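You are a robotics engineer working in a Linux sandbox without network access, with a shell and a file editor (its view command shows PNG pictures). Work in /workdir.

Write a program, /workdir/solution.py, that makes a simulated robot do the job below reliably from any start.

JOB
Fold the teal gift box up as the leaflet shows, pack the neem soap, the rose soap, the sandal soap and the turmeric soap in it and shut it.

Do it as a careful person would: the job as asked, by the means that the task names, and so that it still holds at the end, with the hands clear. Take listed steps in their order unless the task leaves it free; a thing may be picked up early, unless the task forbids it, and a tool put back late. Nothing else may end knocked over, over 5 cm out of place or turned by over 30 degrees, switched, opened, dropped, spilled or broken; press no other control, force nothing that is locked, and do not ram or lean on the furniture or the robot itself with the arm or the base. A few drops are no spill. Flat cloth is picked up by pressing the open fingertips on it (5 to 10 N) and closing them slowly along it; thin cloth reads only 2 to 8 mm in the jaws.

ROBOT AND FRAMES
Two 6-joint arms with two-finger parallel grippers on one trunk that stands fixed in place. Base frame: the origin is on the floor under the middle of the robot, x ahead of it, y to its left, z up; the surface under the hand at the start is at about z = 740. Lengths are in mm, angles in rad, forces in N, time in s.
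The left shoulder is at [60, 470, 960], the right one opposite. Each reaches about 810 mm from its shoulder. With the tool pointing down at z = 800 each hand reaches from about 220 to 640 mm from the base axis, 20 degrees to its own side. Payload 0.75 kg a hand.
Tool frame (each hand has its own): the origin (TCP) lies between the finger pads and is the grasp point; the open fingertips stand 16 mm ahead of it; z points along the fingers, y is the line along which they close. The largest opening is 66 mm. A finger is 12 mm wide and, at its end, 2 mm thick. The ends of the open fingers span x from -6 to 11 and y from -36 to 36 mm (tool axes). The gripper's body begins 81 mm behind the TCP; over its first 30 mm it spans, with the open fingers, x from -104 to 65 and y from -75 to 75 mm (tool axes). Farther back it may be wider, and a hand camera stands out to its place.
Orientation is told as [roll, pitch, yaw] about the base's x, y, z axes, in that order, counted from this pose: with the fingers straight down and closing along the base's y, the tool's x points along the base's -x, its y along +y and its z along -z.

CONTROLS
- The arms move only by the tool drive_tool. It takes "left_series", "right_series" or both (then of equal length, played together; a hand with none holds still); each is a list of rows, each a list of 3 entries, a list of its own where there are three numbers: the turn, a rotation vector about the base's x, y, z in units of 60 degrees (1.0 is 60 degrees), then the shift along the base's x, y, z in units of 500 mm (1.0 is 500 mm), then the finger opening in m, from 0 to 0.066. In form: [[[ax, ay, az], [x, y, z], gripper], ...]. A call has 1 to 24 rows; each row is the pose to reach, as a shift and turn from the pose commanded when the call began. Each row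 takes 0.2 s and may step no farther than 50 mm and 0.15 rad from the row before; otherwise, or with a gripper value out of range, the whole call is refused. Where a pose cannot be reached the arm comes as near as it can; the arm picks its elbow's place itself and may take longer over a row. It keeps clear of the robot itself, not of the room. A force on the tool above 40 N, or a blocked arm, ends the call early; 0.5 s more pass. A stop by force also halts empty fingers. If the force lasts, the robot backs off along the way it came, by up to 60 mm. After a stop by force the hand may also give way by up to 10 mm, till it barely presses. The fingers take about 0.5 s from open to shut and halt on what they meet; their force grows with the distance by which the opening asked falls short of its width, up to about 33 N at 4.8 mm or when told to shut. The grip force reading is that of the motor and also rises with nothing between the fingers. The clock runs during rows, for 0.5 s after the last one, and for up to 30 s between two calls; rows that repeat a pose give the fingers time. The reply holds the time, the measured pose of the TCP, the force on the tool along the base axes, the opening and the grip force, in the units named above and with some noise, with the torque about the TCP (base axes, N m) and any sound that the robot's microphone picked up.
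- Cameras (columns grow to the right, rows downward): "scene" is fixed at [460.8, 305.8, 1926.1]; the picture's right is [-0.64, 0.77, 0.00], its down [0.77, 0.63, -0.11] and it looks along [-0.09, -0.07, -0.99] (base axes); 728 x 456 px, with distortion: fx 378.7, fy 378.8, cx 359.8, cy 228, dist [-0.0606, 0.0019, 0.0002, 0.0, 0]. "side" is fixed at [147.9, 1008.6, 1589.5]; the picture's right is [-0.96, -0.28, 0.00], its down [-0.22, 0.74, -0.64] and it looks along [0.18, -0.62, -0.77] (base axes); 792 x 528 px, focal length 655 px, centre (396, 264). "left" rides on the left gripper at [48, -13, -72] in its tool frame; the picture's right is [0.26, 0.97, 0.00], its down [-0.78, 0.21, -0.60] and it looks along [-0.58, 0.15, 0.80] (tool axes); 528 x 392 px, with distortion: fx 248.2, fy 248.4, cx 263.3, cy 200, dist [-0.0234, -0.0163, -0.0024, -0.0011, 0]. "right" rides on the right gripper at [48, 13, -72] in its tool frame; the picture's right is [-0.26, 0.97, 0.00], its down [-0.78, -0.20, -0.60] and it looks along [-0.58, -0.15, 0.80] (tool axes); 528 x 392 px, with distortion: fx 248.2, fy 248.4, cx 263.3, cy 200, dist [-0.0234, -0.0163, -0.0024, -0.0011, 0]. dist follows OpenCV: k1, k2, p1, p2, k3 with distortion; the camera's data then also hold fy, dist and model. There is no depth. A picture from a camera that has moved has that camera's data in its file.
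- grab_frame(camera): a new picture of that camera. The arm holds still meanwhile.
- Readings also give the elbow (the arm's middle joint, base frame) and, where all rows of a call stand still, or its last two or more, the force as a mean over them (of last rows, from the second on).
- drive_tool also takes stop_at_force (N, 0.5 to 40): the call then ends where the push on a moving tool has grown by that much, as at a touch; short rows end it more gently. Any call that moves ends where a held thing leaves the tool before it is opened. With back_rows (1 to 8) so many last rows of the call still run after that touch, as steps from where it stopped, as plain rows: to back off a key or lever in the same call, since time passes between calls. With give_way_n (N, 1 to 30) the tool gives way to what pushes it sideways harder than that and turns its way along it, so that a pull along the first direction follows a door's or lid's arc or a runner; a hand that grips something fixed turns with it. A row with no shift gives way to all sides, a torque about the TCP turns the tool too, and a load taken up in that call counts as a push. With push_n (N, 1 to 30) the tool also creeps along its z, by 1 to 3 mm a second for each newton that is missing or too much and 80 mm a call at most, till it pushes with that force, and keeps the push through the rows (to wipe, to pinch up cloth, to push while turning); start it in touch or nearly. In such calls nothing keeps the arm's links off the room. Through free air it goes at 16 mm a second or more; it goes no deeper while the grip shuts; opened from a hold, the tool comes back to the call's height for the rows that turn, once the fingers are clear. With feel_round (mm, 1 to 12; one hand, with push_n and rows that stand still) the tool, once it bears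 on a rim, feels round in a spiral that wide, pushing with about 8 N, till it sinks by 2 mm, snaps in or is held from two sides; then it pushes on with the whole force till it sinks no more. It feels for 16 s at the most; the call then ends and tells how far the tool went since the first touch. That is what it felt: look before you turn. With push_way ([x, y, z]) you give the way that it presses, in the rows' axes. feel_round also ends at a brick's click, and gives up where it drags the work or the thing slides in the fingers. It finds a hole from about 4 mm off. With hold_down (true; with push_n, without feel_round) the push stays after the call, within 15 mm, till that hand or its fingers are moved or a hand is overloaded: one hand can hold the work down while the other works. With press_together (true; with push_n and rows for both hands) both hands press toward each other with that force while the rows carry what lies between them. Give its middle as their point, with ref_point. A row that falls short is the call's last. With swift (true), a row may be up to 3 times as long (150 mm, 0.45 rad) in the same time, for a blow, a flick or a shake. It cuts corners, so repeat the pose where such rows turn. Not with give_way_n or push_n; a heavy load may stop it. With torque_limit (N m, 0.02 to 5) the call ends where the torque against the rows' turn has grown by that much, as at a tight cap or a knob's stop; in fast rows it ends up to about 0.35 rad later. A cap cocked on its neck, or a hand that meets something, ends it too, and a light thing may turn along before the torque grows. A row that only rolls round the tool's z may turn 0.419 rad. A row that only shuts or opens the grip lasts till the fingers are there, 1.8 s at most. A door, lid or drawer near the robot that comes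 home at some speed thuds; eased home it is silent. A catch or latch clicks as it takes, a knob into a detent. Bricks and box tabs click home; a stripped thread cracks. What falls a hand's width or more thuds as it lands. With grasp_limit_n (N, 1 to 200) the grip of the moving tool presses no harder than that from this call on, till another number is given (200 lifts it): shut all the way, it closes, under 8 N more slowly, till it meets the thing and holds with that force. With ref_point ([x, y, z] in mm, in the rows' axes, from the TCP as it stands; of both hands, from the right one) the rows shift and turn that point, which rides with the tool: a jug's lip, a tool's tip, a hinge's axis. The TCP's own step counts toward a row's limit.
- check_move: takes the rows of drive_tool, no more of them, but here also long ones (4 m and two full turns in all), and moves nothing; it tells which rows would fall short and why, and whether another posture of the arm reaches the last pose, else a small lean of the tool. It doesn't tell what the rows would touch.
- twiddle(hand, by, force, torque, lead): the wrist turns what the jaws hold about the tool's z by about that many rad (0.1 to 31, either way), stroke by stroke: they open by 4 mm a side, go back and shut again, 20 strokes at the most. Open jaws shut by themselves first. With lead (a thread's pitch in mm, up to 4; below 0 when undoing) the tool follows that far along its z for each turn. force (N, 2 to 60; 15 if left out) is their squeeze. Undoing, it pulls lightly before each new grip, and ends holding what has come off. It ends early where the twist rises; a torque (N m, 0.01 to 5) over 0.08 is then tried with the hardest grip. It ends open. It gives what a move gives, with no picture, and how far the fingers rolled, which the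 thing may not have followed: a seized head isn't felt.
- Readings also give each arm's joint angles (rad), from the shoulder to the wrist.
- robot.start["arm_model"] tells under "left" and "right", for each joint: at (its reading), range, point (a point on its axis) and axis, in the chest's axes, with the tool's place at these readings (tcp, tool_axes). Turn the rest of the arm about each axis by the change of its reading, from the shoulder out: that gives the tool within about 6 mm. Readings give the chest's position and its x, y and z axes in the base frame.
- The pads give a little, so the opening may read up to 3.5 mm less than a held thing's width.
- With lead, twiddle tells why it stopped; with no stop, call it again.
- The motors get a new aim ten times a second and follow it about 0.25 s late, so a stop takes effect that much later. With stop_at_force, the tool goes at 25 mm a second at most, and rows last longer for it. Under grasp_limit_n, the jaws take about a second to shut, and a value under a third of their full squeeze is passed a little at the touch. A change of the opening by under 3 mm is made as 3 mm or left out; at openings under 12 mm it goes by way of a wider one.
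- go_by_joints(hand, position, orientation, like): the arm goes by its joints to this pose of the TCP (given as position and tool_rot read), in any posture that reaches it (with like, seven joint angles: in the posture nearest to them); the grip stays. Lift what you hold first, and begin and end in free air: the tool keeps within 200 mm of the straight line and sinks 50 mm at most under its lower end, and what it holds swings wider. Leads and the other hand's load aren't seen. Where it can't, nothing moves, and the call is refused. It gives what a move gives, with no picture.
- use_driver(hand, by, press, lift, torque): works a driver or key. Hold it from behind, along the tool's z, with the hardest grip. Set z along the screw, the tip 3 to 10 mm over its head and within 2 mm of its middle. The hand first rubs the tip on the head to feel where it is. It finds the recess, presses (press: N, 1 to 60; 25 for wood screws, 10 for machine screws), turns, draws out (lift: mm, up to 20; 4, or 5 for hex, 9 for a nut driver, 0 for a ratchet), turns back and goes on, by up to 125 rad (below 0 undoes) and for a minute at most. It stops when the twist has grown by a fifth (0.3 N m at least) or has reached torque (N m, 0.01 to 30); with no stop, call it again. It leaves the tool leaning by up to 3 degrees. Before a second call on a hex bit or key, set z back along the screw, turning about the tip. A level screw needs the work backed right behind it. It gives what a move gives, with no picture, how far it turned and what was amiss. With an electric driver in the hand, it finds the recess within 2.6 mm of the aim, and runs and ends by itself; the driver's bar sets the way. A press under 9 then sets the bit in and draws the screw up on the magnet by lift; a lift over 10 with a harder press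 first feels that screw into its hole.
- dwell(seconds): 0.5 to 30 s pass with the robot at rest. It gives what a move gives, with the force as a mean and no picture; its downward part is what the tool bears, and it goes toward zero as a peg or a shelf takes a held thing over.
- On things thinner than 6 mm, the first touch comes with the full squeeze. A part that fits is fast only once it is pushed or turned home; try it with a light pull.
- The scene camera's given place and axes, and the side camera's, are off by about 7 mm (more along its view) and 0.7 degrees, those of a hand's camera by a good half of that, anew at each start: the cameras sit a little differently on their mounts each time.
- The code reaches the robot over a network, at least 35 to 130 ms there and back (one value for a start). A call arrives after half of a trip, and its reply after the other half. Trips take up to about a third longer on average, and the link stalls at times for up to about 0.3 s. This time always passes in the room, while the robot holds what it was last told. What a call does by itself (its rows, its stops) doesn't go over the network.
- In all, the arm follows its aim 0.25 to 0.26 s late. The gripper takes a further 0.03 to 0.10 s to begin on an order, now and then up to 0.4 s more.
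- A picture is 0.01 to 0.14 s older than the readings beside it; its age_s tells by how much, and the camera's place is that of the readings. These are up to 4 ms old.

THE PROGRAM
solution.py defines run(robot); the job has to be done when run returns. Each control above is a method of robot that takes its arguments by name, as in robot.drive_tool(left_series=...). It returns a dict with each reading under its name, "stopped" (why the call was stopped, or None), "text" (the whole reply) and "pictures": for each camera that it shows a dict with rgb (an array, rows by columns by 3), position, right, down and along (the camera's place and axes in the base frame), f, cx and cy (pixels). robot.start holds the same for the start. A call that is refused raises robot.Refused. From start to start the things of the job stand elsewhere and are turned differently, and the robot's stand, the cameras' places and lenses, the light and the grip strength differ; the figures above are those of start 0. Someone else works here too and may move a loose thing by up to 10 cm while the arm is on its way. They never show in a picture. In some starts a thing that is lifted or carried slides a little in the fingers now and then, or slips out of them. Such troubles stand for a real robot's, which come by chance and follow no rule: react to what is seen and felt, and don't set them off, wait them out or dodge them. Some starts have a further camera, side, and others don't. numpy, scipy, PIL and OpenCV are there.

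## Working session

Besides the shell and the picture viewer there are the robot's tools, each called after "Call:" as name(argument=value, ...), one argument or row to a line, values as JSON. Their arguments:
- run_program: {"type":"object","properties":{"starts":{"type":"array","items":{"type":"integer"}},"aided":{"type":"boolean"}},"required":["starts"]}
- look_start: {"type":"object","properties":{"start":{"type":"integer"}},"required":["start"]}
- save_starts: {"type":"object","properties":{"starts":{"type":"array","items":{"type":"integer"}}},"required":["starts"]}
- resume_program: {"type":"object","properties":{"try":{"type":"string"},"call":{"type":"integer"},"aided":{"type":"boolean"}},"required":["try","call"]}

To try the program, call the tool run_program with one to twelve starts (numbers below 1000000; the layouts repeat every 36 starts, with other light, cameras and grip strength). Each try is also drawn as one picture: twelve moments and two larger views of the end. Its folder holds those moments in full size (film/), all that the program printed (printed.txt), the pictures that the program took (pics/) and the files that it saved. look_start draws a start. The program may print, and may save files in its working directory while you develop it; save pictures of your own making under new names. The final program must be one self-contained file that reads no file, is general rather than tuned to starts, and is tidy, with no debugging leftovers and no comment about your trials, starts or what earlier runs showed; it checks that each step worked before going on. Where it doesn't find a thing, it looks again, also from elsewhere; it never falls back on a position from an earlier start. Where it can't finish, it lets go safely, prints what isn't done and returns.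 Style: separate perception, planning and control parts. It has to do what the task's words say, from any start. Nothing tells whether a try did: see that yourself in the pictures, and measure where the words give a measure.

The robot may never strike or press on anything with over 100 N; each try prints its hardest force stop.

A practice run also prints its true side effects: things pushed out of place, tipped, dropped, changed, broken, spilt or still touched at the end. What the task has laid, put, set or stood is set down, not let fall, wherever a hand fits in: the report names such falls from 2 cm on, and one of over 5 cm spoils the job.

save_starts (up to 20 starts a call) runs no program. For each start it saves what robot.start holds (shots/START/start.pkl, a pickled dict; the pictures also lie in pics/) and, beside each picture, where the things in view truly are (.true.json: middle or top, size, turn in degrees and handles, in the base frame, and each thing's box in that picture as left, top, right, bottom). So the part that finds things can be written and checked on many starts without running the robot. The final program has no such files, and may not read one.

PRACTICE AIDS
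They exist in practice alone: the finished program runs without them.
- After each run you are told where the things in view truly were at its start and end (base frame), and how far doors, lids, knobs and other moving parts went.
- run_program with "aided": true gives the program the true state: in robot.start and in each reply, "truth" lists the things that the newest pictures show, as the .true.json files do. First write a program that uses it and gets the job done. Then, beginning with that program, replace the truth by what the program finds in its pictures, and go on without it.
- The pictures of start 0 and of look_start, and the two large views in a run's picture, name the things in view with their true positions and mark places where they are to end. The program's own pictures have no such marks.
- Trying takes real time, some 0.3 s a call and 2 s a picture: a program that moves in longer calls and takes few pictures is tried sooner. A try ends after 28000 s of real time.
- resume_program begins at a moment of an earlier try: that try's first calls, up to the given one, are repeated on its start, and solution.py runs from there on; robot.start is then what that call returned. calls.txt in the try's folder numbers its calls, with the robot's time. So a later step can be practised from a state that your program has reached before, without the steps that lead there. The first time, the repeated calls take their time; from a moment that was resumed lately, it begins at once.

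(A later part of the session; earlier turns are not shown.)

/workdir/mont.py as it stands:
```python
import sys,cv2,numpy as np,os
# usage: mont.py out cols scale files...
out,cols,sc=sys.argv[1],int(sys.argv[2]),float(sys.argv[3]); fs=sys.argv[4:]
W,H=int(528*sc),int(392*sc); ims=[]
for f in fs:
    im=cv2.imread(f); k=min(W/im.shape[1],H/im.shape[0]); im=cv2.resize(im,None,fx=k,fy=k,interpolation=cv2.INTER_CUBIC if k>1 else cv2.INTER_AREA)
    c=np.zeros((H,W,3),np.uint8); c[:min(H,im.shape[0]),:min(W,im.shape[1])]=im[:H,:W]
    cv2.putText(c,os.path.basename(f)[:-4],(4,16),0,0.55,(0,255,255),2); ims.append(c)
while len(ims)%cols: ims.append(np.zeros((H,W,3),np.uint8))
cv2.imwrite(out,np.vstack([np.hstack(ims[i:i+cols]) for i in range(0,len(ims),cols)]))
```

```bash
cd /workdir; cat src/c_track.py src/c_things.py src/z_dev.py; cat src/mk.sh; cat src/x_peek.py src/x_look.py src/x_res.py src/x_stop.py
```

```text
# ---- Keeping track

CAMERAS = ('scene', 'left', 'right')
CAMERA_SPREAD = np.r_[8, 8, 8, 10, 10, 10, [4, 4, 4, 5, 5, 5, 15, 8, 8, 50, 50, 50, 3, 3, 3, 4, 4] * 2]
AIMING_STEPS = np.concatenate([UNKNOWNS[ERRORS['scene']][3:] * 8] + [UNKNOWNS[ERRORS[side]][9:12] * 40 for side in SHOULDER])
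SWEEPS = {name: np.arange(-50 if name.endswith('ear') else 0, 111, 10) for name in CREASES}   # where creases are looked for
UPRIGHT = 92   # no side or ear stays bent farther than this; and till it is turned in, an ear is bent only outwards


class Box:
    def __init__(self):
        self.pose, self.angles = vec(350, 150, 0), dict.fromkeys(CREASES, 0.0)

    def height(self):
        return footprint(self.angles)[:, 2].max()

    def middle(self):
        edges = footprint(self.angles)
        return place(self.pose, (edges.min(0) + edges.max(0)) / 2)


def tool_axes(readings, side):
    return Rotation.from_euler('xyz', readings[side + '_tool_rot']).as_matrix() @ FINGERS_DOWN


def merit(fit):
    return fit.agreeing - fit.contradicted


def is_sound(fit):
    return fit.agreeing > 40 and fit.contradicted < 0.5 * fit.agreeing


class Eyes:
    """Takes the pictures, and keeps what they tell of the box and of the cameras' errors."""

    def __init__(self, robot):
        self.robot, self.box, self.errors, self.mounts = robot, Box(), np.zeros(len(CAMERA_SPREAD)), {}
        self.worked = set()   # the creases that may lie at any angle up to their limit
        self.limits = {name: 3 if name.endswith('ear') else UPRIGHT if name.endswith('side') else 180 for name in CREASES}
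        for side in SHOULDER:
            camera, tool = Picture(side, robot.start['pictures'][side]), tool_axes(robot.start, side)
            self.mounts[side] = tool.T @ (camera.p - robot.start[side + '_position']), tool.T @ camera.R

    def shoot(self, *cameras):
        return [Picture(camera, self.robot.grab_frame(camera=camera)['pictures'][camera], self.mounts.get(camera))
                for camera in cameras]

    def unknowns(self, angles=()):
        return np.r_[self.box.pose, list({**self.box.angles, **dict(angles)}.values()), self.errors]

    def views(self, pictures):
        return views_of(pictures, self.unknowns())

    def flaws(self, side):
        return Flaws(side, self.unknowns()[ERRORS[side]][6:])

    def adopt(self, fit):
        """Takes a fit over if it agrees with the pictures."""
        if is_sound(fit):
            self.box.pose, self.errors = fit.x[POSE].copy(), fit.x[ANGLES.stop:]
            self.box.angles = {name: min(fit.x[ANGLE[name]], self.limits[name]) for name in CREASES}
        return is_sound(fit)

    def settle(self, angles):
        """Creases that are locked at these angles need not be looked for again."""
        self.box.angles.update(angles)
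        self.worked -= angles.keys()

    def calibrate(self, pictures, search=False):
        """Finds the flat blank and, from its outline, how far the cameras and the joints' readings are off."""
        def refine(x):
            x = climb(lambda x: likeness(views_of(pictures, x), x), x, np.r_[POSE_STEPS / 2, AIMING_STEPS], 2)[0]
            spread = np.r_[50, 50, 10, np.zeros(len(CREASES)), CAMERA_SPREAD]
            return fit_edges(pictures, x, x * (np.arange(len(x)) < ANGLES.stop), spread, (16, 12, 8, 5, 3, 2, 2))

        flat = self.unknowns(dict.fromkeys(CREASES, 0.0))
        starts = search_table(self.views(pictures), flat) if search else [flat]
        return self.adopt(max(map(refine, starts), key=merit))

    def locate(self, pictures, guesses):
        """Finds the box, whose angles are likely to be as before but for one of the guesses."""
        views = self.views(pictures)
        loose = [name for name in CREASES if any(name in guess for guess in guesses)]
        steps = np.r_[POSE_STEPS / 4, UNKNOWNS[[ANGLE[name] for name in loose]] * 8]
        freedom, limits = np.array([name in loose for name in CREASES]), vec(*self.limits.values())
        self.worked |= set(loose)

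        def score(expected, x):
            change, excess = np.abs(x - expected)[ANGLES], np.maximum(x[ANGLES] - limits, 0)
            doubt = np.where(freedom, 0.8 * change, np.minimum(6 * change, 120 + 0.5 * change)) + 100 * excess
            return likeness(views, x) - doubt.sum()

        def on_edges(x, expected):
            free = freedom | (np.abs(x - expected)[ANGLES] > 0)
            return fit_edges(pictures, x, x, np.r_[20, 20, 5, 2 + 4 * free, 0 * self.errors], (5, 3, 2, 2))

        def refine(starts):
            """The likeliest shape; or one of the guesses as it stands, where that agrees much better with the edges."""
            rough = [climb(partial(score, x), x, POSE_STEPS / 2, 2)[0] for x in starts]
            expected, (x, _) = max(((x, climb(partial(score, x), x, steps * 2, 2)) for x in rough), key=lambda pair: pair[1][1])
            for name in sorted(filter(self.worked.__contains__, SWEEPS), key=lambda name: name not in loose):
                x = max([x, *(x + UNKNOWNS[ANGLE[name]] * (angle - x[ANGLE[name]]) for angle in SWEEPS[name])],
                        key=partial(score, expected))
            changed = np.abs(x - expected)[ANGLES] > 0
            x = climb(partial(score, expected), x, np.r_[POSE_STEPS / 8, UNKNOWNS[ANGLES][changed | freedom] * 5], 1)[0]
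            likeliest = on_edges(x, expected)
            return max([likeliest, *(on_edges(x, x) for x in rough)], key=lambda fit: merit(fit) + 25 * (fit is likeliest))

        starts = [self.unknowns(guess) for guess in guesses]
        return self.adopt(refine(starts)) or self.adopt(refine([x for start in starts for x in search_table(views, start)]))

    def box_is_in_place(self, pictures):
        x = self.unknowns()
        score = partial(likeness, self.views(pictures))
        best, value = climb(score, x, POSE_STEPS / 2, 2)
        return np.abs((best - x)[POSE] / (9, 9, 4)).max() < 1 or value < score(x) + 60


# ---- The tray, the soaps and the room

def find_tray(views):
    """The pose of the tray, which is less red than the table and has a bright rim; and how well it shows."""
    rim = along_outline(rectangle(*TRAY[:2] - 5), 14)
    outward = np.sign(rim) * (np.abs(rim) > TRAY / 2 - 3) * (1, 1, 0)
    rim, outward = (points[np.abs(outward).sum(1) == 1] for points in (rim, outward))

    def score(poses):
        total = 0
        for view in views:
            def at(layer, out, height):
                return view.read(layer, view.pixels(place(poses, rim + outward * out + UP * height)))

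            picture = view.picture
            plain = at(picture.is_plain, 10, 0) * at(picture.is_plain, -10, TRAY_FLOOR)
            step = at(picture.tint[..., 0], 10, 0) - at(picture.tint[..., 0], -10, TRAY_FLOOR)
            total += (np.clip(step / 0.015, -1, 1) * plain).mean(1)
        return total / len(views)

    poses = block(np.arange(290, 740, 14), np.arange(-500, 60, 14), np.arange(0, 180, 10))
    for spacing in (4, 1.5, 0):
        scores = np.concatenate([score(part) for part in np.array_split(poses, len(poses) // 5000 + 1)])
        poses = poses[np.argmax(scores)] + block(*[np.arange(-3, 4)] * 3) * spacing * vec(1, 1, 0.6)
    return poses[0], scores.max()


# In the order of packing: each soap's hue, as a direction in the plane of tints, and the breadth of that.
SOAP_HUES = {'neem soap': (145, 25), 'rose soap': (-52, 33), 'sandal soap': (37, 23), 'turmeric soap': (89, 25)}
LABEL, SOAP_SEEN = 43.0, 0.33
WORK_PLACE = vec(480, -80, 0), vec(590, 960)   # pose and size of the area where soaps are looked for


def soap_colour(picture, name):
    hue, breadth = SOAP_HUES[name]
    red, yellow = np.moveaxis(picture.tint, -1, 0)
    near = np.abs(np.degrees(np.arctan2(yellow, red)) - hue) < breadth
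    return np.clip((np.hypot(red, yellow) - 0.04) / 0.05, 0, 1) * near * (picture.light > 25)


def find_soap(views, name, floor):
    """The pose of a soap that lies so high over the table, and how clearly (0 to 1) each view shows it."""
    colours = [soap_colour(view.picture, name) for view in views]
    evidence, ones = [colour - 0.35 for colour in colours], [np.ones_like(colour) for colour in colours]
    solid, surround = (np.r_[rectangle(*SOAP[:2] + rim, floor), rectangle(*SOAP[:2] + rim, floor + SOAP[2])] for rim in (0, 30))
    label = rectangle(LABEL, SOAP[1], floor + SOAP[2])

    def between(pose, outer, inner, layers):
        return vec(*(view.sum_over(layer, place(pose, outer)) - view.sum_over(layer, place(pose, inner))
                     for view, layer in zip(views, layers)))

    def score(pose):
        return between(pose, solid, label, evidence).sum()

    def clearness(pose):
        ends, around = (between(pose, *part, colours) / (between(pose, *part, ones) + 5)
                        for part in ((solid, label), (surround, solid)))
        return ends - around

    def best_of(starts):
        return max((climb(score, start, np.diag([8.0, 8, 8]), 4) for start in starts), key=lambda result: result[1])[0]

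    def soap_near(middle):
        tries = [np.r_[middle + turn(UP, yaw)[:2, 0] * along, yaw] for yaw in range(0, 180, 15) for along in (-25, 0, 25)]
        pose = best_of(sorted(tries, key=score)[-4:])
        lengthwise = turn(UP, pose[2]) @ X * (SOAP[0] + LABEL) / 2   # one coloured end may have been taken for the other
        return best_of([pose, pose + lengthwise, pose - lengthwise])

    above = sum(from_above(view, colour, floor + SOAP[2]) for view, colour in zip(views, colours))
    above = cv2.GaussianBlur(above, (0, 0), 30 / CELL) * (outside(GRID, *WORK_PLACE) < 0)
    poses = []
    while len(poses) < 4 and not any(np.sort(clearness(pose))[-2:].mean() > 0.5 for pose in poses):
        middle = GRID[np.unravel_index(np.argmax(above), above.shape)]
        poses.append(soap_near(middle[:2]))
        above *= np.linalg.norm(GRID - middle, axis=2) > 80
    pose = max(poses, key=lambda pose: clearness(pose).sum())
    return pose, clearness(pose)


class Room:
    """The near and the right edge of the table, and the leaflet's stand, as seen from above.
    Beside its right end the stand may hide bare table from the scene camera; the right hand's camera tells how much."""
    STAND_HEIGHT = 260.0

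    def __init__(self, views):
        view = next(view for view in views if view.picture.camera == 'scene')
        picture, xs, ys = view.picture, GRID[:, 0, 0], GRID[0, :, 1]
        seen = from_above(view, np.ones_like(picture.light)) > 0.99
        yellow = from_above(view, np.where(picture.is_teal, 30, picture.yellow.clip(0, 60)))

        def edge(places, strip, axis, before):
            profile = (yellow * seen * strip).sum(axis) / ((seen * strip).sum(axis) + 1e-3)
            enough = (seen * strip).sum(axis) > 8
            rise = (profile[3:] - profile[:-3]) * enough[:-3] * (places[3:] < before)
            return places[np.argmax(rise) + 2] if rise.max() > 0.2 * np.median(profile[enough]) else places[enough][0]

        self.near = edge(xs, (ys > -250) & (ys < 500), 1, 330)
        self.right = edge(ys, ((xs > 260) & (xs < 620))[:, None], 0, -150)
        paper = (from_above(view, picture.is_white) > 0.5) & (xs > 340)[:, None] & (ys > 200)
        bare = np.any([from_above(other, other.picture.is_table) > 0.99 for other in views if other.picture.camera == 'right'], 0)
        paper, standing = (cv2.morphologyEx(np.uint8(mask), cv2.MORPH_OPEN, np.ones((3, 3))) for mask in (paper, paper & ~bare))
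        free = np.ones(seen.shape, np.uint8)
        for patch, core in zip(patches(paper, 3000)[:1], [*patches(standing, 3000), GRID[0]]):
            cv2.fillConvexPoly(free, cv2.convexHull(np.int32(cells(patch)[:, ::-1])), 0)
            end = patch[:, 1].min()
            most_hidden = (view.p[1] - end) * self.STAND_HEIGHT / (view.p[2] - TABLE)
            free[:, ys < min(end + most_hidden, core[:, 1].min() - 8)] = 1
        self.from_stand = cv2.distanceTransform(free, cv2.DIST_L2, 5).clip(0, 100) * CELL

    def off_stand(self, points):
        return self.from_stand[tuple(np.moveaxis(cells(points), -1, 0))]

    def on_table(self, points):
        return np.minimum(points[..., 0] - self.near, points[..., 1] - self.right)


# ---- development only
import os, pickle, time, traceback
np.set_printoptions(linewidth=220, suppress=True, precision=0)
NAMES = {n: 'teal gift box ' + n.replace('wing', 'lid wing').replace('flap', 'lid flap') for n in CREASES}
SHORT = {n: ''.join(w[0] for w in n.split()) for n in CREASES}
class D: override, peeking, job, records, frame = False, set(), None, [], np.zeros(3)
def log(*a):
    with open('log.txt', 'a') as f: print(*[round(float(x), 1) if isinstance(x, (float, np.floating)) else x for x in a], file=f)
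Arm.grip_force = lambda s: s.link.readings[s.side + '_grip_force']
class Counting:
    before = spy = None
    def __init__(s, robot): s.robot, s.n, s.start, s.t, s.Refused = robot, 0, robot.start, 0, robot.Refused
    def __getattr__(s, name):
        def call(**kw):
            r = getattr(s.robot, name)(**kw); s.n += 1
            if name == 'grab_frame': s.last = r
            else:
                s.t = r['time']; t = [l for l in r['text'].split('\n') if any(w in l.lower() for w in ('heard', 'reach', 'leant', 'struck'))]
                if r['stopped'] and s.before:
                    held = [k for k in ('left', 'right') if k + '_series' not in kw and D.job.arms[k].state.push.any()]
                    if held: log('   stop', s.n, r['stopped'][:60], 'holder F', np.int32(s.before[held[0] + '_force']), '->', np.int32(r[held[0] + '_force'])); s.spy = held[0]
                elif s.spy: log('   again', s.n, [k[0] + str(len(v)) for k, v in kw.items() if 'series' in k], np.int32(r[s.spy + '_force'])); s.spy = None
                s.before = r
                if t or (r['stopped'] and 'left the tool' not in r['stopped']): log('  !!', s.n, [k[0] for k in kw if 'series' in k], (r['stopped'] or '')[:70], str(t)[:100], *[np.int32(r[k[:-6] + 'force']) for k in kw if 'series' in k])
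            return r
        return call
def true_box(th, x):
    """Pose and angles from the truth, nan where not in view."""
    out = np.full(17, np.nan)
    for n, f in NAMES.items():
        if f in th: out[ANGLE[n]] = th[f]['now']
    if 'teal gift box' in th:
        b = th['teal gift box']; yaw = x[2] + (b['yaw'] + 90 - x[2] + 180) % 360 - 180; num = den = 0
        for n in ('left side', 'right side', 'front wall', 'back wall'):
            if NAMES[n] in th:
                a = np.cross(PANELS[n].outward, UP) @ turn(UP, yaw).T; t = vec(*th[NAMES[n]]['axis']); c = np.cross(a, t * np.sign(a @ t))[2]; num += np.degrees(c); den += 1
        out[:3] = *b['centre'][:2], yaw + (num / den if den else 0)
        out[:3] += D.frame; out[:2] += np.radians(D.frame[2]) * vec(40 - out[1], out[0] - 345)
    return out
class TracedEyes(Eyes):
    def shoot(s, *cameras):
        out = []
        for c in cameras:
            p = Eyes.shoot(s, c)[0]; p.n, p.truth = s.robot.n, {t['name']: t for t in s.robot.last.get('truth') or []}; out.append(p)
        return out
    def adopt(s, fit): s.fit = fit; return Eyes.adopt(s, fit)
    def report(s, kind, pictures, before, guesses, ok, t0):
        th = {}
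        for p in pictures[-3:]: th.update(p.truth)
        x = s.fit.x; true = true_box(th, x); e = x[:17] - true
        D.records.append(dict(kind=kind, pics=[(p.n, p.camera) for p in pictures], before=before, guesses=guesses, after=x, true=true, th=th, ok=ok))
        pickle.dump((s.mounts, D.records), open('records.pkl', 'wb'))
        show = [n for n in CREASES if abs(x[ANGLE[n]] - before[ANGLE[n]]) > 4 or abs(e[ANGLE[n]]) > 5 or any(n in g for g in guesses)]
        with np.printoptions(precision=1):
            log(s.robot.n, f't{s.robot.t:.0f}', kind, np.int32(x[:3]), 'e', e[:3], f'{s.fit.agreeing}/{s.fit.contradicted}', '' if ok else 'UNSOUND',
                *[f"{SHORT[n]}={x[ANGLE[n]]:.0f}" + ('' if np.isnan(true[ANGLE[n]]) else f"({true[ANGLE[n]]:.0f})") for n in show], f'{time.process_time() - t0:.1f}s')
        if D.override and kind == 'look' and th:
            if np.nanmax(np.abs(np.r_[e[:3], 0]) / (3.5, 3.5, 1.5, 1)) > 1 and D.job.fine: s.box.pose = true[:3].copy(); log('   OVERRIDE pose')
            for n in CREASES:
                if abs(e[ANGLE[n]]) > 7 or not ok and not np.isnan(true[ANGLE[n]]): s.box.angles[n] = true[ANGLE[n]]; log('   OVERRIDE', n)
            return True
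        return ok
    def calibrate(s, pictures, search=False):
        b, t0 = s.unknowns(), time.process_time(); ok = s.report('cal', pictures, b, [], Eyes.calibrate(s, pictures, search), t0)
        if len(pictures) > 3: log('   errors', s.errors)
        D.job.fine = len(pictures) > 10
        if D.job.fine: D.frame = D.frame + (D.records[-1]['after'][:3] - D.records[-1]['true'][:3]); D.job.fine = list(D.frame)
        return ok
    def locate(s, pictures, guesses):
        b, t0 = s.unknowns(), time.process_time(); return s.report('look', pictures, b, guesses, Eyes.locate(s, pictures, guesses), t0)
    def box_is_in_place(s, pictures):
        ok = Eyes.box_is_in_place(s, pictures)
        if not ok: x = s.unknowns(); log('   hover', s.robot.n, f'MOVED {true_box(pictures[0].truth, x)[:3] - x[:3]}')
        return ok
def peek(tag, arm=None, cams=('scene',)):
    job = D.job; th = {}
    for p in job.eyes.shoot(*cams): th.update(p.truth)
    true = true_box(th, job.eyes.unknowns()); o = ''; back = turn(UP, -job.box.pose[2]); seen = job.__dict__.setdefault('shown', np.zeros(17))
    if arm: o = f"{arm.side[0]} err {back @ (arm.measured().p - arm.aim().p)} w {arm.width()}/{arm.state.gap:.0f} g {arm.grip_force()} F {back @ job.link.readings[arm.side + '_force']}"
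    if th.get('teal gift box', {}).get('tilt', 0) > 0.8: o += f" TILT {th['teal gift box']['tilt']}"
    log('     ', job.link.robot.n, tag, o, '|', np.r_[(back @ vec(*(true - job.eyes.unknowns()[:17])[:2], 0))[:2], true[2] - job.box.pose[2]], *[f'{SHORT[n]}={true[ANGLE[n]]:.0f}' for n in CREASES if abs(true[ANGLE[n]] - seen[ANGLE[n]]) > 1.5])
    job.shown = np.where(np.abs(true - seen) > 1.5, true, seen)
STACK = []
def traced(cls, name, brief=None):
    plain = getattr(cls, name)
    def wrapper(s, *a, **k):
        if brief: log(' ', name, *brief(s, *a, **k))
        STACK.append(name)
        try: return plain(s, *a, **k)
        except Blocked as why: log('   blocked in', name, str(why)[:50]) if brief else 0; raise
        finally: STACK.pop()
    setattr(cls, name, wrapper)
for name in ('turn_ears', 'roll_front', 'raise_wall', 'lock_front', 'close_lid', 'raise_lid', 'stand_lid_up', 'tuck_flap', 'free_hands', 'press_lid'): traced(Job, name, lambda s, *a: [])
for name in ('slide', 'carry', 'push_box', 'slide_tray'): traced(Job, name, lambda s, g: [np.array(g).ravel()])
for name in ('prise', 'bend'): traced(Job, name, lambda s, arm, lever, *a: [arm.side, lever.hinge[:2], lever.flip])
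traced(Job, 'carry_soap', lambda s, n, *a: [n])
def after(cls, name, then):
    plain = getattr(cls, name)
    def wrapper(s, *a, **k): r = plain(s, *a, **k); then(s, r, *a); return r
    setattr(cls, name, wrapper)
def followed(arm, r, *a):
    if STACK and STACK[-1] in D.peeking and sys._getframe(2).f_code.co_name == STACK[-1]: peek(f'L{sys._getframe(2).f_lineno}', arm, CAMERAS)
import sys
after(Arm, 'follow', followed)
after(Arm, 'slide_down', lambda s, r, f: D.peeking and peek('slid', s))
after(Arm, 'pinch', lambda s, r, f: log('   pinch', s.width(), s.grip_force()))
after(Arm, 'press_flat', lambda s, r, w: log('   touch', s.side, s.flaws.shoulder[2] - D.job.eyes.flaws(s.side).shoulder[2], 'err', np.round(s.measured().p - w.p, 1).tolist()))
after(Lever, 'prising', lambda s, r, b, t, w, p: log('   slack', w - s.depth - b))
after(Link, 'wait', lambda s, r, t: STACK[-1:] in (['prise'], ['bend']) and log('   widths', *[f'{a.width()}/{a.state.gap:.0f} g{a.grip_force()} F{np.linalg.norm(r0[k + "_force"]):.0f}' for r0 in [s.readings] for k, a in s.arms.items() if a.state.push.any()]))
def seen_tray(s, r):
    th = {k: v for p in s.pictures[-3:] for k, v in p.truth.items()}; t = th.get('guest soap tray')
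    log('  tray', s.tray, t and s.tray - (*t['centre'][:2], s.tray[2] - (s.tray[2] - t['yaw'] + 90) % 180 + 90))
after(Job, 'look_for_tray', seen_tray)
def seen_soap(s, r, name):
    th = {k: v for p in s.pictures[-3:] for k, v in p.truth.items()}; t = th.get(name)
    log('  ', name, r, 'in box', (turn(UP, -s.box.pose[2]) @ (r - s.box.pose))[:2], t and ('e', r - (*t['centre'][:2], r[2] - (r[2] - t['yaw'] + 90) % 180 + 90), t['centre'][2], t['tilt']))
after(Job, 'look_for_soap', seen_soap)
def keep(job, *_):
    arms = {k: {f: tuple(v) if f == 'state' else v.__dict__ if f == 'flaws' else v for f, v in a.__dict__.items() if f != 'link'} for k, a in job.arms.items()}
    job.kept[job.link.robot.n] = pickle.dumps((arms, job.box.pose, job.box.angles, job.eyes.errors, job.eyes.mounts, job.tray, job.home, job.watching, job.fine, job.eyes.worked))
    pickle.dump((job.kept, job.planner and job.planner.room.__dict__), open('kept.pkl', 'wb'))
after(Job, 'look', keep); after(Job, 'calibrate', keep)
def begin(robot, source=None, n=None):
    job = D.job = Job.__new__(Job); job.kept, job.fine = {}, False
    if source and 'pictures' not in robot.start or source and len(robot.start['pictures']) < 3: robot.start['pictures'] = pickle.load(open('/workdir/shots/0/start.pkl', 'rb'))['pictures']
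    Job.__init__(job, Counting(robot)); job.eyes.__class__ = TracedEyes
    if source:
        kept, room = pickle.load(open(f'/workdir/runs/{source}/kept.pkl', 'rb')); job.link.robot.n = n
        arms, job.box.pose, job.box.angles, job.eyes.errors, job.eyes.mounts, job.tray, job.home, job.watching, job.fine, job.eyes.worked = pickle.loads(kept[n])
        D.frame = np.array(job.fine or np.zeros(3)); job.planner = Planner(Room.__new__(Room)); job.planner.room.__dict__.update(room)
        for k, d in arms.items(): job.arms[k].__dict__.update(d); job.arms[k].state = Arm.State(*d['state']); job.arms[k].flaws = Flaws(k); job.arms[k].flaws.__dict__.update(d['flaws'])
    return job
def steps(job, first=0, last=99):
    try:
        for name, step in job.steps[first:last]: log('==', name); job.do(step)
        print('DONE', job.link.robot.n, job.link.robot.t)
    except (Unfinished, Blocked) as why: log('UNFINISHED', why); print('UNFINISHED', name, why)
    except Exception: log(traceback.format_exc()); print(traceback.format_exc()[-500:])
def resumed(robot, *cases):
    """Begins at the one of the cases (run, call) whose time fits."""
    def when(run, n): return [float(l.split()[1]) for l in open(f'/workdir/runs/{run}/calls.txt') if l.split()[0] == str(n)][0]
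    run, n = min(cases, key=lambda c: abs(when(*c) - robot.start.get('time', 0)) if 'time' in robot.start else 0)
    log('resumed', run, n); return begin(robot, run, n)
#!/bin/sh
# sh mk.sh            -> development build (x_run.py);  sh mk.sh final -> the finished program
cd /workdir/src; B="a_geometry.py b_box.py c_sight.py c_things.py c_track.py d_plan.py e_control.py f_job.py"
if [ "$1" = final ]; then cat $B g_run.py > ../solution.py; else cat $B z_dev.py ${1:-x_run.py} > ../solution.py; fi
def run(robot):
    th = {}
    for c in CAMERAS: th.update({t['name']: t for t in robot.grab_frame(camera=c).get('truth') or []})
    print(true_box(th, np.r_[0, 0, 10, np.zeros(54)]))
def run(robot):
    case = 1041
    st = pickle.load(open(f'/workdir/shots/{case}/start.pkl', 'rb')); mounts = Eyes(type('R', (), dict(start=st))).mounts
    robot.start['pictures'] = st['pictures']; job = begin(robot); job.eyes.mounts = mounts; job.box.pose = vec(364, -39, 29); job.watching = dict.fromkeys(SHOULDER, job.box.middle())
    out = []
    for x, y, height in LOOKOUTS + ((260, 150, 200), (400, 20, 200)):
        pics = job.pictures_from({side: [watching_way(x, sign(side) * y, height, place(job.box.pose, vec(0, 0, 0)))] for side in SHOULDER})
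        th = {}
        for p in pics: th.update(p.truth)
        out.append(([(p.n, p.camera) for p in pics], th)); log(x, y, height, true_box(th, job.eyes.unknowns()))
    pickle.dump(out, open('lookouts.pkl', 'wb'))
def run(robot):
    job = resumed(robot, ('106_start134', 265)); job.turned_ears |= set(EARS['right'])
    steps(job, 2, 99)
def watch(job):
    plain = job.link.robot.robot.drive_tool
    class Spy:
        def __getattr__(s, n): return getattr(real, n)
        def drive_tool(s, **kw):
            r = real.drive_tool(**kw)
            with np.printoptions(precision=1):
                log('   call', job.link.robot.n + 1, [k[0] + str(len(v)) for k, v in kw.items() if 'series' in k], *[f"{k[0]} p{np.array(r[k + '_position'])} F{np.int32(r[k + '_force'])}" for k in ('left', 'right')], (r['stopped'] or '')[:60])
            return r
    real = job.link.robot.robot; job.link.robot.robot = Spy()
def run(robot):
    job = resumed(robot, ('096_start27', 692)); watch(job); self = job
    right, left = self.bear_on(front_holding_way(), 80), self.take('left', alone=False)
    peek('holder', right)
    up, back = lid_raising_ways(self.box.angles, self.planner.choose(lid_steps(self.box.angles)[2], self.box.pose, -1).choice)
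    log('pinch and slip')
    self.grip(left, up[0], 3)
    left.follow([left.aim().backed(40)], step=5, grasp_limit_n=2)
    peek('after slip', left); peek('holder', right)
    left.follow([left.aim().opened(30).shifted(UP * 30)]); left.follow([left.aim().shifted(UP * -20)]); peek('down', left)
    log('force stop')
    w = tips_at(vec(330, 280, TABLE), axes(-UP, Y), 0)
    left.travel(w, 190); left.reach(w.shifted(UP * 6))
    with suppress(Blocked): left.follow([w.shifted(UP * -25)], step=3, stop_at_force=15)
    peek('holder', right)
    left.follow([w.shifted(UP * 50)]); peek('up', left); left.follow([w.shifted(UP * 30)]); peek('down', left)
    right.follow(self.placed(flap_reaching_ways()[:2])); peek('up', right); right.follow([right.aim().shifted(UP * -15)]); peek('down', right)
```

```bash
cd /workdir; sed -n 88,135p runs/116_start1048/calls.txt | cut -c1-200; echo; sed -n 165,225p runs/116_start1043/calls.txt | cut -c1-200; ls runs/116_start1048/ runs/116_start1048/film; cat dev/pic.py
```

```text
88 172.6 s grab_frame
89 178.1 s drive_tool
90 181.0 s drive_tool
91 182.1 s dwell
92 182.2 s grab_frame
93 182.5 s grab_frame
94 182.7 s grab_frame
95 192.3 s drive_tool
96 192.5 s grab_frame
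97 193.6 s drive_tool
98 194.5 s drive_tool
99 196.2 s drive_tool
100 198.0 s drive_tool
101 202.3 s drive_tool
102 206.9 s dwell
103 208.2 s drive_tool
104 211.2 s drive_tool
105 216.6 s drive_tool
106 216.8 s grab_frame
107 217.0 s grab_frame
108 217.1 s grab_frame
109 223.1 s drive_tool
110 223.3 s grab_frame
111 224.5 s drive_tool
112 225.3 s drive_tool
113 227.0 s drive_tool
114 228.8 s drive_tool
115 233.1 s drive_tool
116 237.7 s dwell
117 238.8 s drive_tool
118 240.3 s drive_tool
119 244.7 s drive_tool
120 244.8 s grab_frame
121 245.1 s grab_frame
122 245.2 s grab_frame
123 252.7 s drive_tool
124 253.9 s dwell
125 254.0 s grab_frame
126 257.0 s drive_tool
127 259.1 s drive_tool
128 260.2 s dwell
129 260.4 s grab_frame
130 262.5 s drive_tool
131 263.6 s dwell
132 263.8 s grab_frame
133 264.0 s grab_frame
134 264.2 s grab_frame
135 275.6 s drive_tool

165 325.4 s drive_tool
166 330.6 s drive_tool
167 331.9 s drive_tool
168 332.0 s grab_frame
169 332.1 s grab_frame
170 332.3 s grab_frame
171 338.1 s drive_tool
172 339.3 s drive_tool
173 339.3 s grab_frame
174 340.5 s drive_tool
175 342.0 s drive_tool
176 343.8 s drive_tool
177 348.2 s drive_tool
178 352.8 s dwell
179 353.8 s drive_tool
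180 356.5 s drive_tool
181 361.7 s drive_tool
182 362.9 s drive_tool
183 362.9 s grab_frame
184 363.1 s grab_frame
185 363.2 s grab_frame
186 369.3 s drive_tool
187 370.4 s drive_tool
188 370.5 s grab_frame
189 371.6 s drive_tool
190 372.3 s drive_tool
191 373.9 s drive_tool
192 375.7 s drive_tool
193 380.0 s drive_tool
194 384.6 s dwell
195 385.6 s drive_tool
196 388.5 s drive_tool
197 393.7 s drive_tool
198 394.9 s drive_tool
199 394.9 s grab_frame
200 395.1 s grab_frame
201 395.2 s grab_frame
202 401.0 s drive_tool
203 402.2 s drive_tool
204 402.2 s grab_frame
205 403.3 s drive_tool
206 404.1 s drive_tool
207 405.6 s drive_tool
208 407.4 s drive_tool
209 411.6 s drive_tool
210 412.4 s dwell
211 413.4 s drive_tool
212 416.1 s drive_tool
213 421.5 s drive_tool
214 421.6 s grab_frame
215 421.7 s grab_frame
216 421.8 s grab_frame
217 430.6 s drive_tool
218 431.7 s dwell
219 431.8 s grab_frame
220 435.0 s drive_tool
221 436.9 s drive_tool
222 438.0 s dwell
223 438.1 s grab_frame
224 440.1 s drive_tool
225 441.2 s dwell
runs/116_start1048/:
calls.txt
film
film.png
pics
printed.txt
solution.py

runs/116_start1048/film:
00_0s.png
01_26s.png
02_56s.png
03_84s.png
04_97s.png
05_121s.png
06_144s.png
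07_181s.png
08_207s.png
09_245s.png
10_280s.png
11_321s.png
import sys,glob,os,subprocess
# usage: pic.py RUN cols scale call call ... -> /tmp/m.png
run=sys.argv[1]
grabs=[int(l.split()[0]) for l in open(f'/workdir/runs/{run}/calls.txt') if 'grab_frame' in l]
fs=sorted([f for f in glob.glob(f'/workdir/runs/{run}/pics/*.png') if '/000_' not in f],key=lambda f:int(os.path.basename(f).split('_')[0]))
m=dict(zip(grabs[::-1],fs[::-1])) if len(fs)<len(grabs) and not os.environ.get('FRONT') else dict(zip(grabs,fs))
sel=[m[min(m,key=lambda k:abs(k-int(c)))] for c in sys.argv[4:]]; print(sel)
subprocess.run(['python3','/workdir/mont.py','/tmp/m.png',sys.argv[2],sys.argv[3],*sel])
```

```bash
cd /workdir; FRONT=1 python3 dev/pic.py 116_start1048 3 1 106 107 108 120 121 122; cp /tmp/m.png /tmp/m1.png;  FRONT=1 python3 dev/pic.py 116_start1043 3 1 199 200 201 214 215 216; cat runs/116_start1048/printed.txt runs/116_start1043/printed.txt; head -5 runs/116_start1048/calls.txt
```

```text
['/workdir/runs/116_start1048/pics/128_scene.png', '/workdir/runs/116_start1048/pics/129_left.png', '/workdir/runs/116_start1048/pics/130_right.png', '/workdir/runs/116_start1048/pics/143_scene.png', '/workdir/runs/116_start1048/pics/144_left.png', '/workdir/runs/116_start1048/pics/145_right.png']
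['/workdir/runs/116_start1043/pics/226_scene.png', '/workdir/runs/116_start1043/pics/227_left.png', '/workdir/runs/116_start1043/pics/228_right.png', '/workdir/runs/116_start1043/pics/241_scene.png', '/workdir/runs/116_start1043/pics/242_left.png', '/workdir/runs/116_start1043/pics/243_right.png']
Given up on folding the sides up: the box is not to be seen.
Not done: folding the sides up, folding the ears in, locking the front wall, creasing the wings and the flap, folding the back wall up, packing the soaps, shutting the lid, putting the tray back, pressing the lid home.
Given up on folding the sides up: the box is not to be seen.
Not done: folding the sides up, folding the ears in, locking the front wall, creasing the wings and the flap, folding the back wall up, packing the soaps, shutting the lid, putting the tray back, pressing the lid home.
1 3.7 s drive_tool
2 8.2 s drive_tool
3 9.3 s dwell
4 9.5 s grab_frame
5 9.8 s grab_frame
```

View /tmp/m1.png

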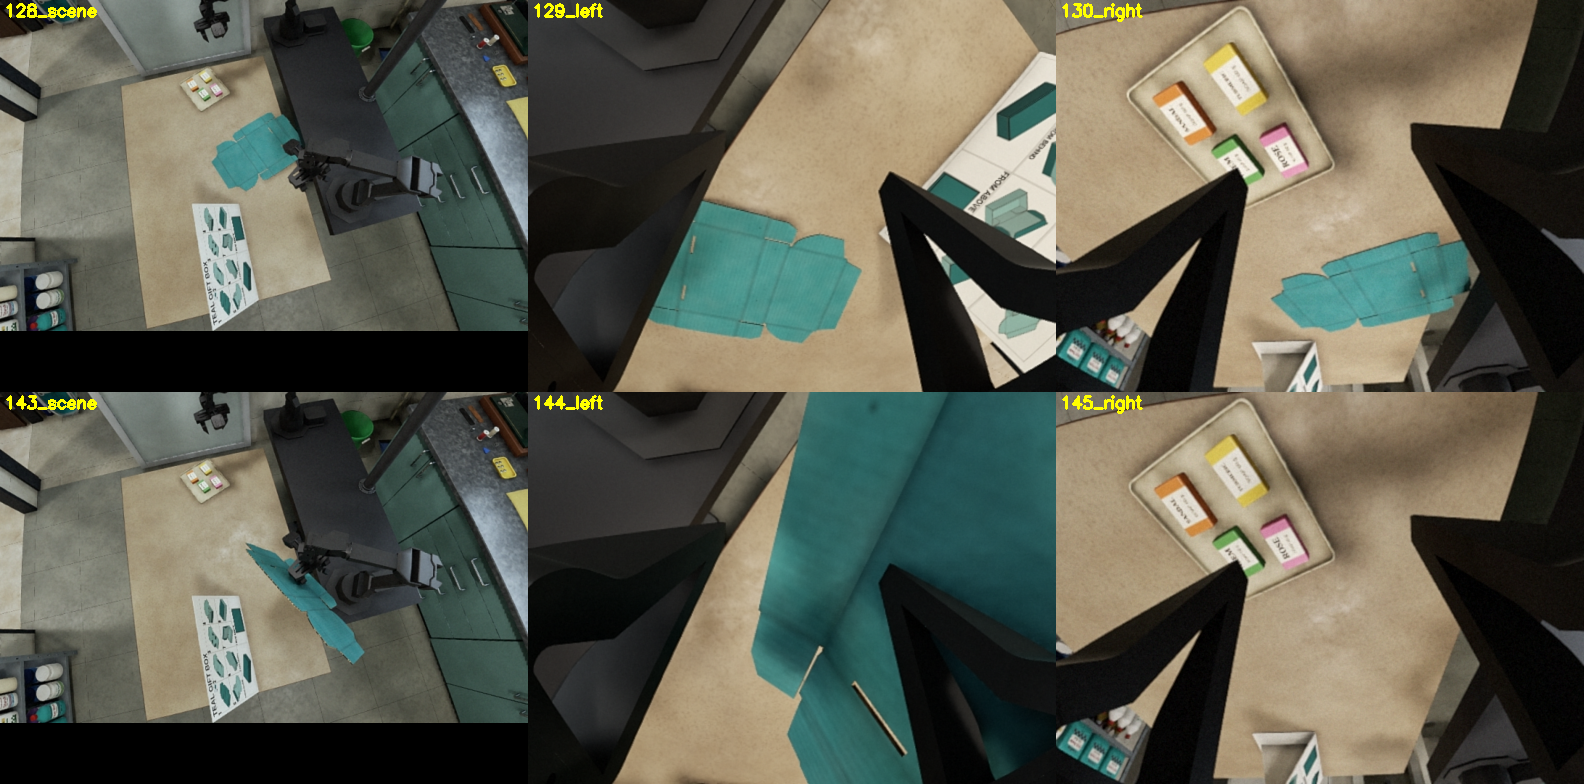

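View /tmp/m.png

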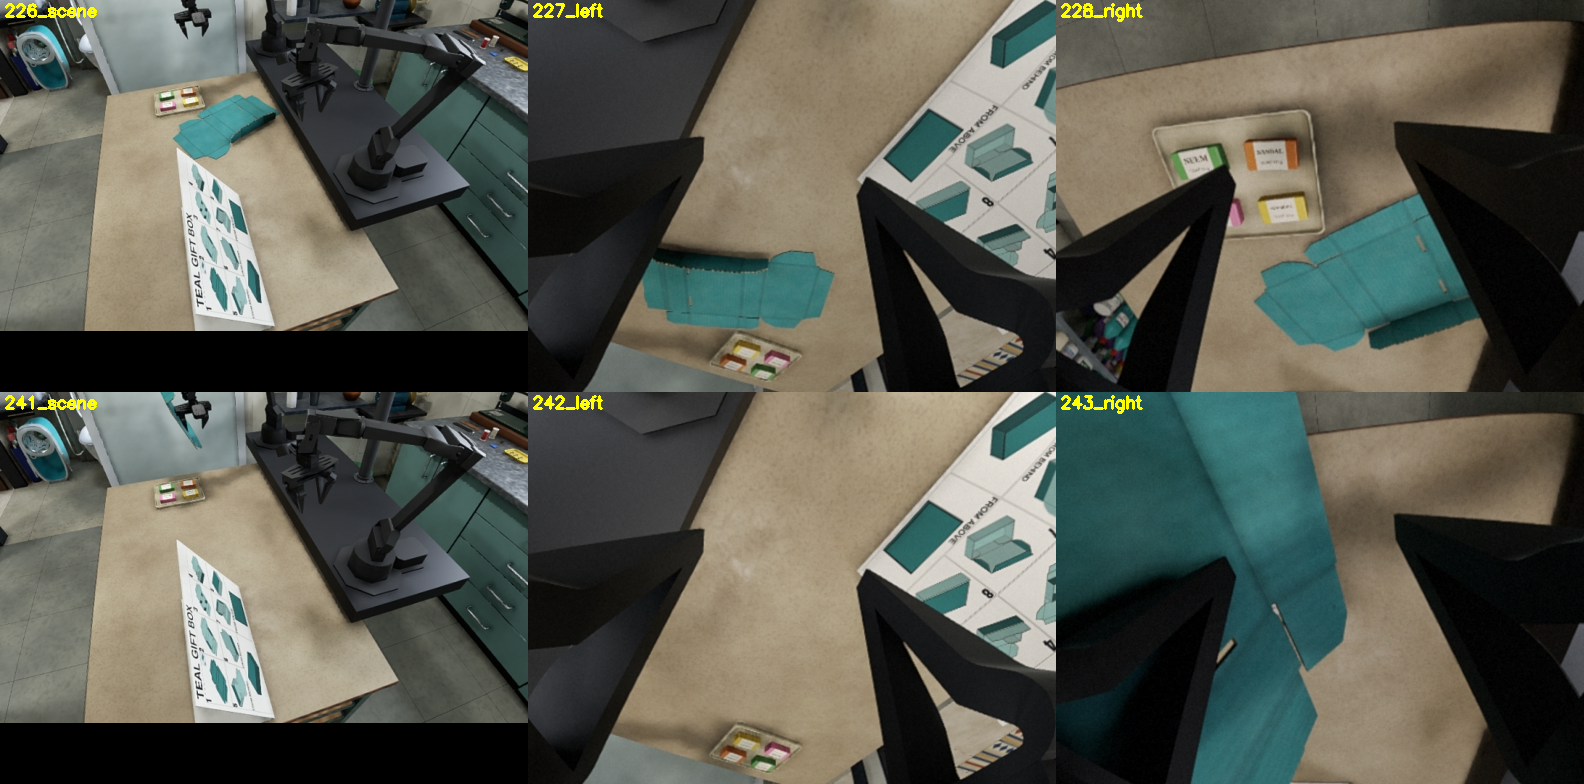

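```bash
cd /workdir; cat dev/replay.py; cat dev/recs.py; sed -n 1,211p src/a_geometry.py
```

```text
# replays the perception of a final-build try up to the ears, from its pictures
exec(open('/workdir/dev/recs.py').read())
class Fake: pass
def replay(run,verbose=True):
    F=files(run); calls=[l.split() for l in open(f'/workdir/runs/{run}/calls.txt') if l.split()[0].isdigit()]
    cam=lambda n:os.path.basename(F[n]).split('_')[1][:-4]
    st=pickle.load(open('/workdir/shots/%s/start.pkl'%run.split('start')[1],'rb')); r=Fake(); r.start=st; eyes=Eyes(r)
    ns=sorted(F); groups=[]; i=0
    while i<len(ns):
        if cam(ns[i])=='scene' and i+2<len(ns) and ns[i+2]==ns[i]+2 and cam(ns[i+1])=='left': groups.append(('look',ns[i:i+3])); i+=3
        else: groups.append((cam(ns[i]),[ns[i]])); i+=1
    P=lambda ns:[load_pic(run,n,cam(n),eyes.mounts) for n in ns]
    extra=[]; cal=0; last=0; side='left side'; least=85; out=[]
    for kind,g in groups:
        if kind in('left','right'): extra+=g; continue
        if kind=='scene': continue
        pics=P(extra+g); dwell=any(c[3]=='dwell' for c in calls if last<int(c[0])<g[0]); last=g[0]; before=eyes.unknowns(); guess=[]
        if cal==0 or extra:
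            ok=eyes.calibrate(pics[-3:],search=cal==0) and eyes.calibrate(pics); cal+=1
        else:
            guess=[{n:eyes.box.angles[n] for n in[side]+[e for e in CREASES if PANELS[e].parent==side]}] if dwell else [{}]
            ok=eyes.locate(pics,guess)
            if dwell and eyes.box.angles[side]>=least: side='right side'; least=85
            elif dwell and eyes.box.angles[side]>0.85*least: least-=4
        extra=[]; out.append((g,before,guess,eyes.unknowns()))
        if verbose: print(g[0],ok,'stroke' if dwell else '',eyes.box.pose,{''.join(w[0] for w in n.split()):round(a) for n,a in eyes.box.angles.items() if abs(a)>3})
    return eyes,out
if __name__=='__main__':
    eyes,out=replay(sys.argv[1]); pickle.dump((eyes.mounts,out),open('/tmp/replay.pkl','wb'))
exec(open('/workdir/dev/p0.py').read())
from PIL import Image
import functools,os
@functools.lru_cache(None)
def files(run):
    grabs=[int(l.split()[0]) for l in open(f'/workdir/runs/{run}/calls.txt') if 'grab_frame' in l]
    fs=sorted([f for f in glob.glob(f'/workdir/runs/{run}/pics/*.png') if '/000_' not in f],key=lambda f:int(os.path.basename(f).split('_')[0]))
    return dict(zip(grabs[::-1],fs[::-1])) if len(fs)<len(grabs) and not os.environ.get('FRONT') else dict(zip(grabs,fs))
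def load_pic(run,n,cam,mounts):
    f=files(run)[n]; assert cam in f,(f,cam,n); d=json.load(open(f[:-4]+'.json')); d['rgb']=np.array(Image.open(f).convert('RGB'))
    p=Picture(cam,d,mounts.get(cam)); p.n=n; p.file=f; return p
def records(run): return pickle.load(open(f'/workdir/runs/{run}/records.pkl','rb'))
"""Fold the teal gift box as the leaflet shows, pack the four soaps in it and shut it.

Parts: geometry, the model of the box, perception, planning, arm control, and the job itself.
Lengths are in mm, forces in N, joint angles in rad, all other angles in degrees.
"""
from collections import Counter, namedtuple
from contextlib import suppress
from functools import partial

import cv2
import numpy as np
from scipy.spatial.transform import Rotation


class Unfinished(Exception):
    """A step cannot be done."""


# ======================================================================================
# Geometry
# ======================================================================================

X, Y, UP = np.eye(3)
TABLE = 740.0


def vec(*values):
    return np.array(values, float)


def sin(degrees):
    return np.sin(np.radians(degrees))


def cos(degrees):
    return np.cos(np.radians(degrees))


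def unit(v):
    return np.asarray(v, float) / np.linalg.norm(v)


def turn(axis, degrees):
    """Rotation matrix (or matrices) about a unit axis."""
    x, y, z = axis
    cross = np.array([[0, -z, y], [z, 0, -x], [-y, x, 0]])
    angle = np.asarray(degrees, float)[..., None, None]
    return np.eye(3) + sin(angle) * cross + (1 - cos(angle)) * (cross @ cross)


def turn_between(a, b):
    """Rotation vector that takes the axes a to the axes b."""
    return Rotation.from_matrix(b @ a.T).as_rotvec()


def axes(z, y):
    """Tool axes with the fingers along z, closing as nearly along y as they can."""
    z = unit(z)
    y = unit(y - z * (y @ z))
    return np.array([np.cross(y, z), y, z]).T


def place(pose, points):
    """Points of a thing that lies at pose (x, y, yaw; or many such), in the base frame."""
    pose = np.asarray(pose, float)
    origin = np.concatenate([pose[..., :2], np.full(pose.shape[:-1] + (1,), TABLE)], -1)
    if np.ndim(points) == 2:
        origin = origin[..., None, :]
    return origin + np.asarray(points, float) @ np.swapaxes(turn(UP, pose[..., 2]), -1, -2)


def rectangle(length, width, z=0.0):
    return np.array([[-1, -1, 0], [1, -1, 0], [1, 1, 0], [-1, 1, 0]]) * vec(length, width, 0) / 2 + UP * z


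def outside(points, pose, size):
    """How far points lie outside a rectangle at a pose (or at many, one to each row of points)."""
    pose = np.asarray(pose, float)
    local = (points - place(pose, np.zeros((1, 3)))) @ turn(UP, pose[..., 2])
    return (np.abs(local[..., :2]) - size[:2] / 2).max(-1)


def through(keys, count):
    """The keys, with each step from one to the next cut into so many."""
    return [np.asarray(keys[0], float)] + [stop for a, b in zip(keys, keys[1:]) for stop in np.linspace(a, b, count + 1)[1:]]


def along_outline(corners, step):
    """Points round a polygon, at most step apart."""
    return np.concatenate([np.linspace(a, b, int(np.linalg.norm(b - a) / step) + 1, endpoint=False)
                           for a, b in zip(corners, np.roll(corners, -1, 0))])


class Way(namedtuple('Way', 'p R gap push', defaults=[np.zeros(3)])):
    """A pose of a hand, its opening, and the force that its fingertips are to exert."""

    def shifted(self, by):
        return Way(self.p + by, self.R, self.gap)

    def backed(self, distance):
        return self.shifted(-self.R[:, 2] * distance)

    def opened(self, gap):
        return self._replace(gap=gap)

    def placed(self, pose):
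        R = turn(UP, pose[2])
        return Way(place(pose, self.p), R @ self.R, self.gap, R @ self.push)


def ways_between(a, b, step, spin, jaw=100.0):
    """From one way straight to another, by at most so many mm, rad and mm of opening (and 8 N) at a time."""
    rotation = turn_between(a.R, b.R)
    count = int(max(np.linalg.norm(b.p - a.p) / step, np.linalg.norm(rotation) / spin,
                    abs(b.gap - a.gap) / jaw, np.linalg.norm(b.push - a.push) / 8)) + 1
    return [Way(a.p + (b.p - a.p) * t, Rotation.from_rotvec(rotation * t).as_matrix() @ a.R,
                a.gap + (b.gap - a.gap) * t, a.push + (b.push - a.push) * t) for t in np.linspace(0, 1, count + 1)[1:]]


TIP = vec(4.5, 0, 16)   # middle of the fingertips' ends in the tool frame
TIP_WIDTH, TIP_THICKNESS, WIDEST = 11.0, 2.5, 66.0


def tips_at(point, R, gap, across=0.0, push=(0, 0, 0), lowest=False):
    """The way with the fingertips' end (so far across the jaws; or its lowest corner) at a point."""
    corner = -TIP_WIDTH / 2 * np.clip(R[2, 0] / 0.05, -1, 1) if lowest else 0.0
    return Way(point - R @ (TIP + vec(corner, across, 0)), R, gap, vec(*push))


# ---- Kinematics of the arms

SHOULDER = {'left': vec(60, 470, 960), 'right': vec(60, -470, 960)}
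OTHER = {'left': 'right', 'right': 'left'}
JOINT_SIGNS = {'left': vec(-1, 1, 1, -1, 1, -1), 'right': np.ones(6)}
JOINT_LOW = vec(-3.054, -1.815, 0.035, -3.054, -1.833, -3.054)
JOINT_HIGH = vec(3.054, 1.222, 3.107, 3.054, 2.199, 3.054)
UPPER_ARM, UPPER_ARM_BEND, FOREARM, HAND = 305.85, 0.1963, 300.0, 199.7
FINGERS_DOWN = np.diag([-1.0, 1, -1])
FLANGE = np.array([[0, 0, 1.0], [0, 1, 0], [-1, 0, 0]])
PLATFORM_FRONT, PLATFORM_UNDERSIDE, PLATFORM_TOP = 183.0, 785.0, 830.0


def joint(axis, angle):
    return turn(axis, np.degrees(angle))


def chain(side, q):
    """TCP, tool axes, and a point and the direction of each joint's axis."""
    shoulder, waist = SHOULDER[side], joint(UP, q[0])
    elbow = shoulder + waist @ joint(Y, q[1] + UPPER_ARM_BEND) @ UP * UPPER_ARM
    forearm = waist @ joint(Y, q[1] + q[2] - np.pi / 2)
    wrist = elbow + forearm[:, 0] * FOREARM
    rolled = forearm @ joint(X, q[3])
    R = rolled @ joint(Y, q[4]) @ joint(X, q[5]) @ FLANGE
    points = np.array([shoulder, shoulder, elbow, wrist, wrist, wrist])
    directions = np.array([UP, waist[:, 1], waist[:, 1], forearm[:, 0], rolled[:, 1], R[:, 2]])
    return wrist + R[:, 2] * HAND, R, points, directions


def forward(side, q):
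    return chain(side, q)[:2]


def inverse(side, p, R):
    """Joint angles for one pose or many; nan where the arm is too short."""
    wrist = p - R[..., 2] * HAND - SHOULDER[side]
    out, distance = np.hypot(wrist[..., 0], wrist[..., 1]), np.linalg.norm(wrist, axis=-1)
    with np.errstate(invalid='ignore'):
        at_shoulder = np.arccos((UPPER_ARM ** 2 + distance ** 2 - FOREARM ** 2) / (2 * UPPER_ARM * distance))
        at_elbow = np.arccos((UPPER_ARM ** 2 + FOREARM ** 2 - distance ** 2) / (2 * UPPER_ARM * FOREARM))
    q0 = np.arctan2(wrist[..., 1], wrist[..., 0])
    q1 = np.arctan2(out, wrist[..., 2]) - at_shoulder - UPPER_ARM_BEND
    q2 = np.pi - at_elbow + UPPER_ARM_BEND
    M = np.swapaxes(joint(UP, q0) @ joint(Y, q1 + q2 - np.pi / 2), -1, -2) @ R @ FLANGE.T
    return np.stack([q0, q1, q2, np.arctan2(M[..., 1, 0], -M[..., 2, 0]), np.arccos(np.clip(M[..., 0, 0], -1, 1)),
                     np.arctan2(M[..., 0, 1], M[..., 0, 2])], -1)


class Flaws:
    """How an arm differs from its drawing: the errors of its six joint readings (mrad),
    and of its shoulder's place (mm) and tilt (mrad)."""

    def __init__(self, side, errors=np.zeros(11)):
        self.side, self.offsets = side, errors[:6] / 1000
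        self.shoulder, self.tilt = SHOULDER[side] + errors[6:9], cv2.Rodrigues(np.r_[errors[9:], 0] / 1000)[0]

    def forward(self, q):
        p, R = forward(self.side, q + self.offsets)
        return self.shoulder + self.tilt @ (p - SHOULDER[self.side]), self.tilt @ R

    def inverse(self, p, R):
        return inverse(self.side, SHOULDER[self.side] + (p - self.shoulder) @ self.tilt, self.tilt.T @ R) - self.offsets


def joint_margin(q):
    return np.nan_to_num(np.minimum(q - JOINT_LOW, JOINT_HIGH - q).min(-1), nan=-1.0)


def block(xs, ys, zs):
    return np.array([[x, y, z] for x in xs for y in ys for z in zs], float)


# Rail, two cameras and wrist of a gripper, in its tool frame.
HAND_BLOCKS = [block((-37, 25), (-75, 75), (-103, -72)), block((25, 62), (-28, 28), (-93, -73)),
               block((-114, -37), (-22, 22), (-145, -96)), block((-35, 35), (-40, 40), (-230, -103))]


def hand_points(gap):
    fingers = [block((-half, half), (-gap / 2 - thick, gap / 2 + thick), [z])
               for z, half, thick in ((10, 15, 17), (-20, 17, 21), (-50, 27, 26))]
    return np.concatenate(HAND_BLOCKS + fingers)
```

Call:
save_starts(
  starts=[1048],
)

```text
shots/1048: start.pkl, pics/000_scene.true.json, pics/000_right.true.json, pics/000_left.true.json, pics/000_side.true.json
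```

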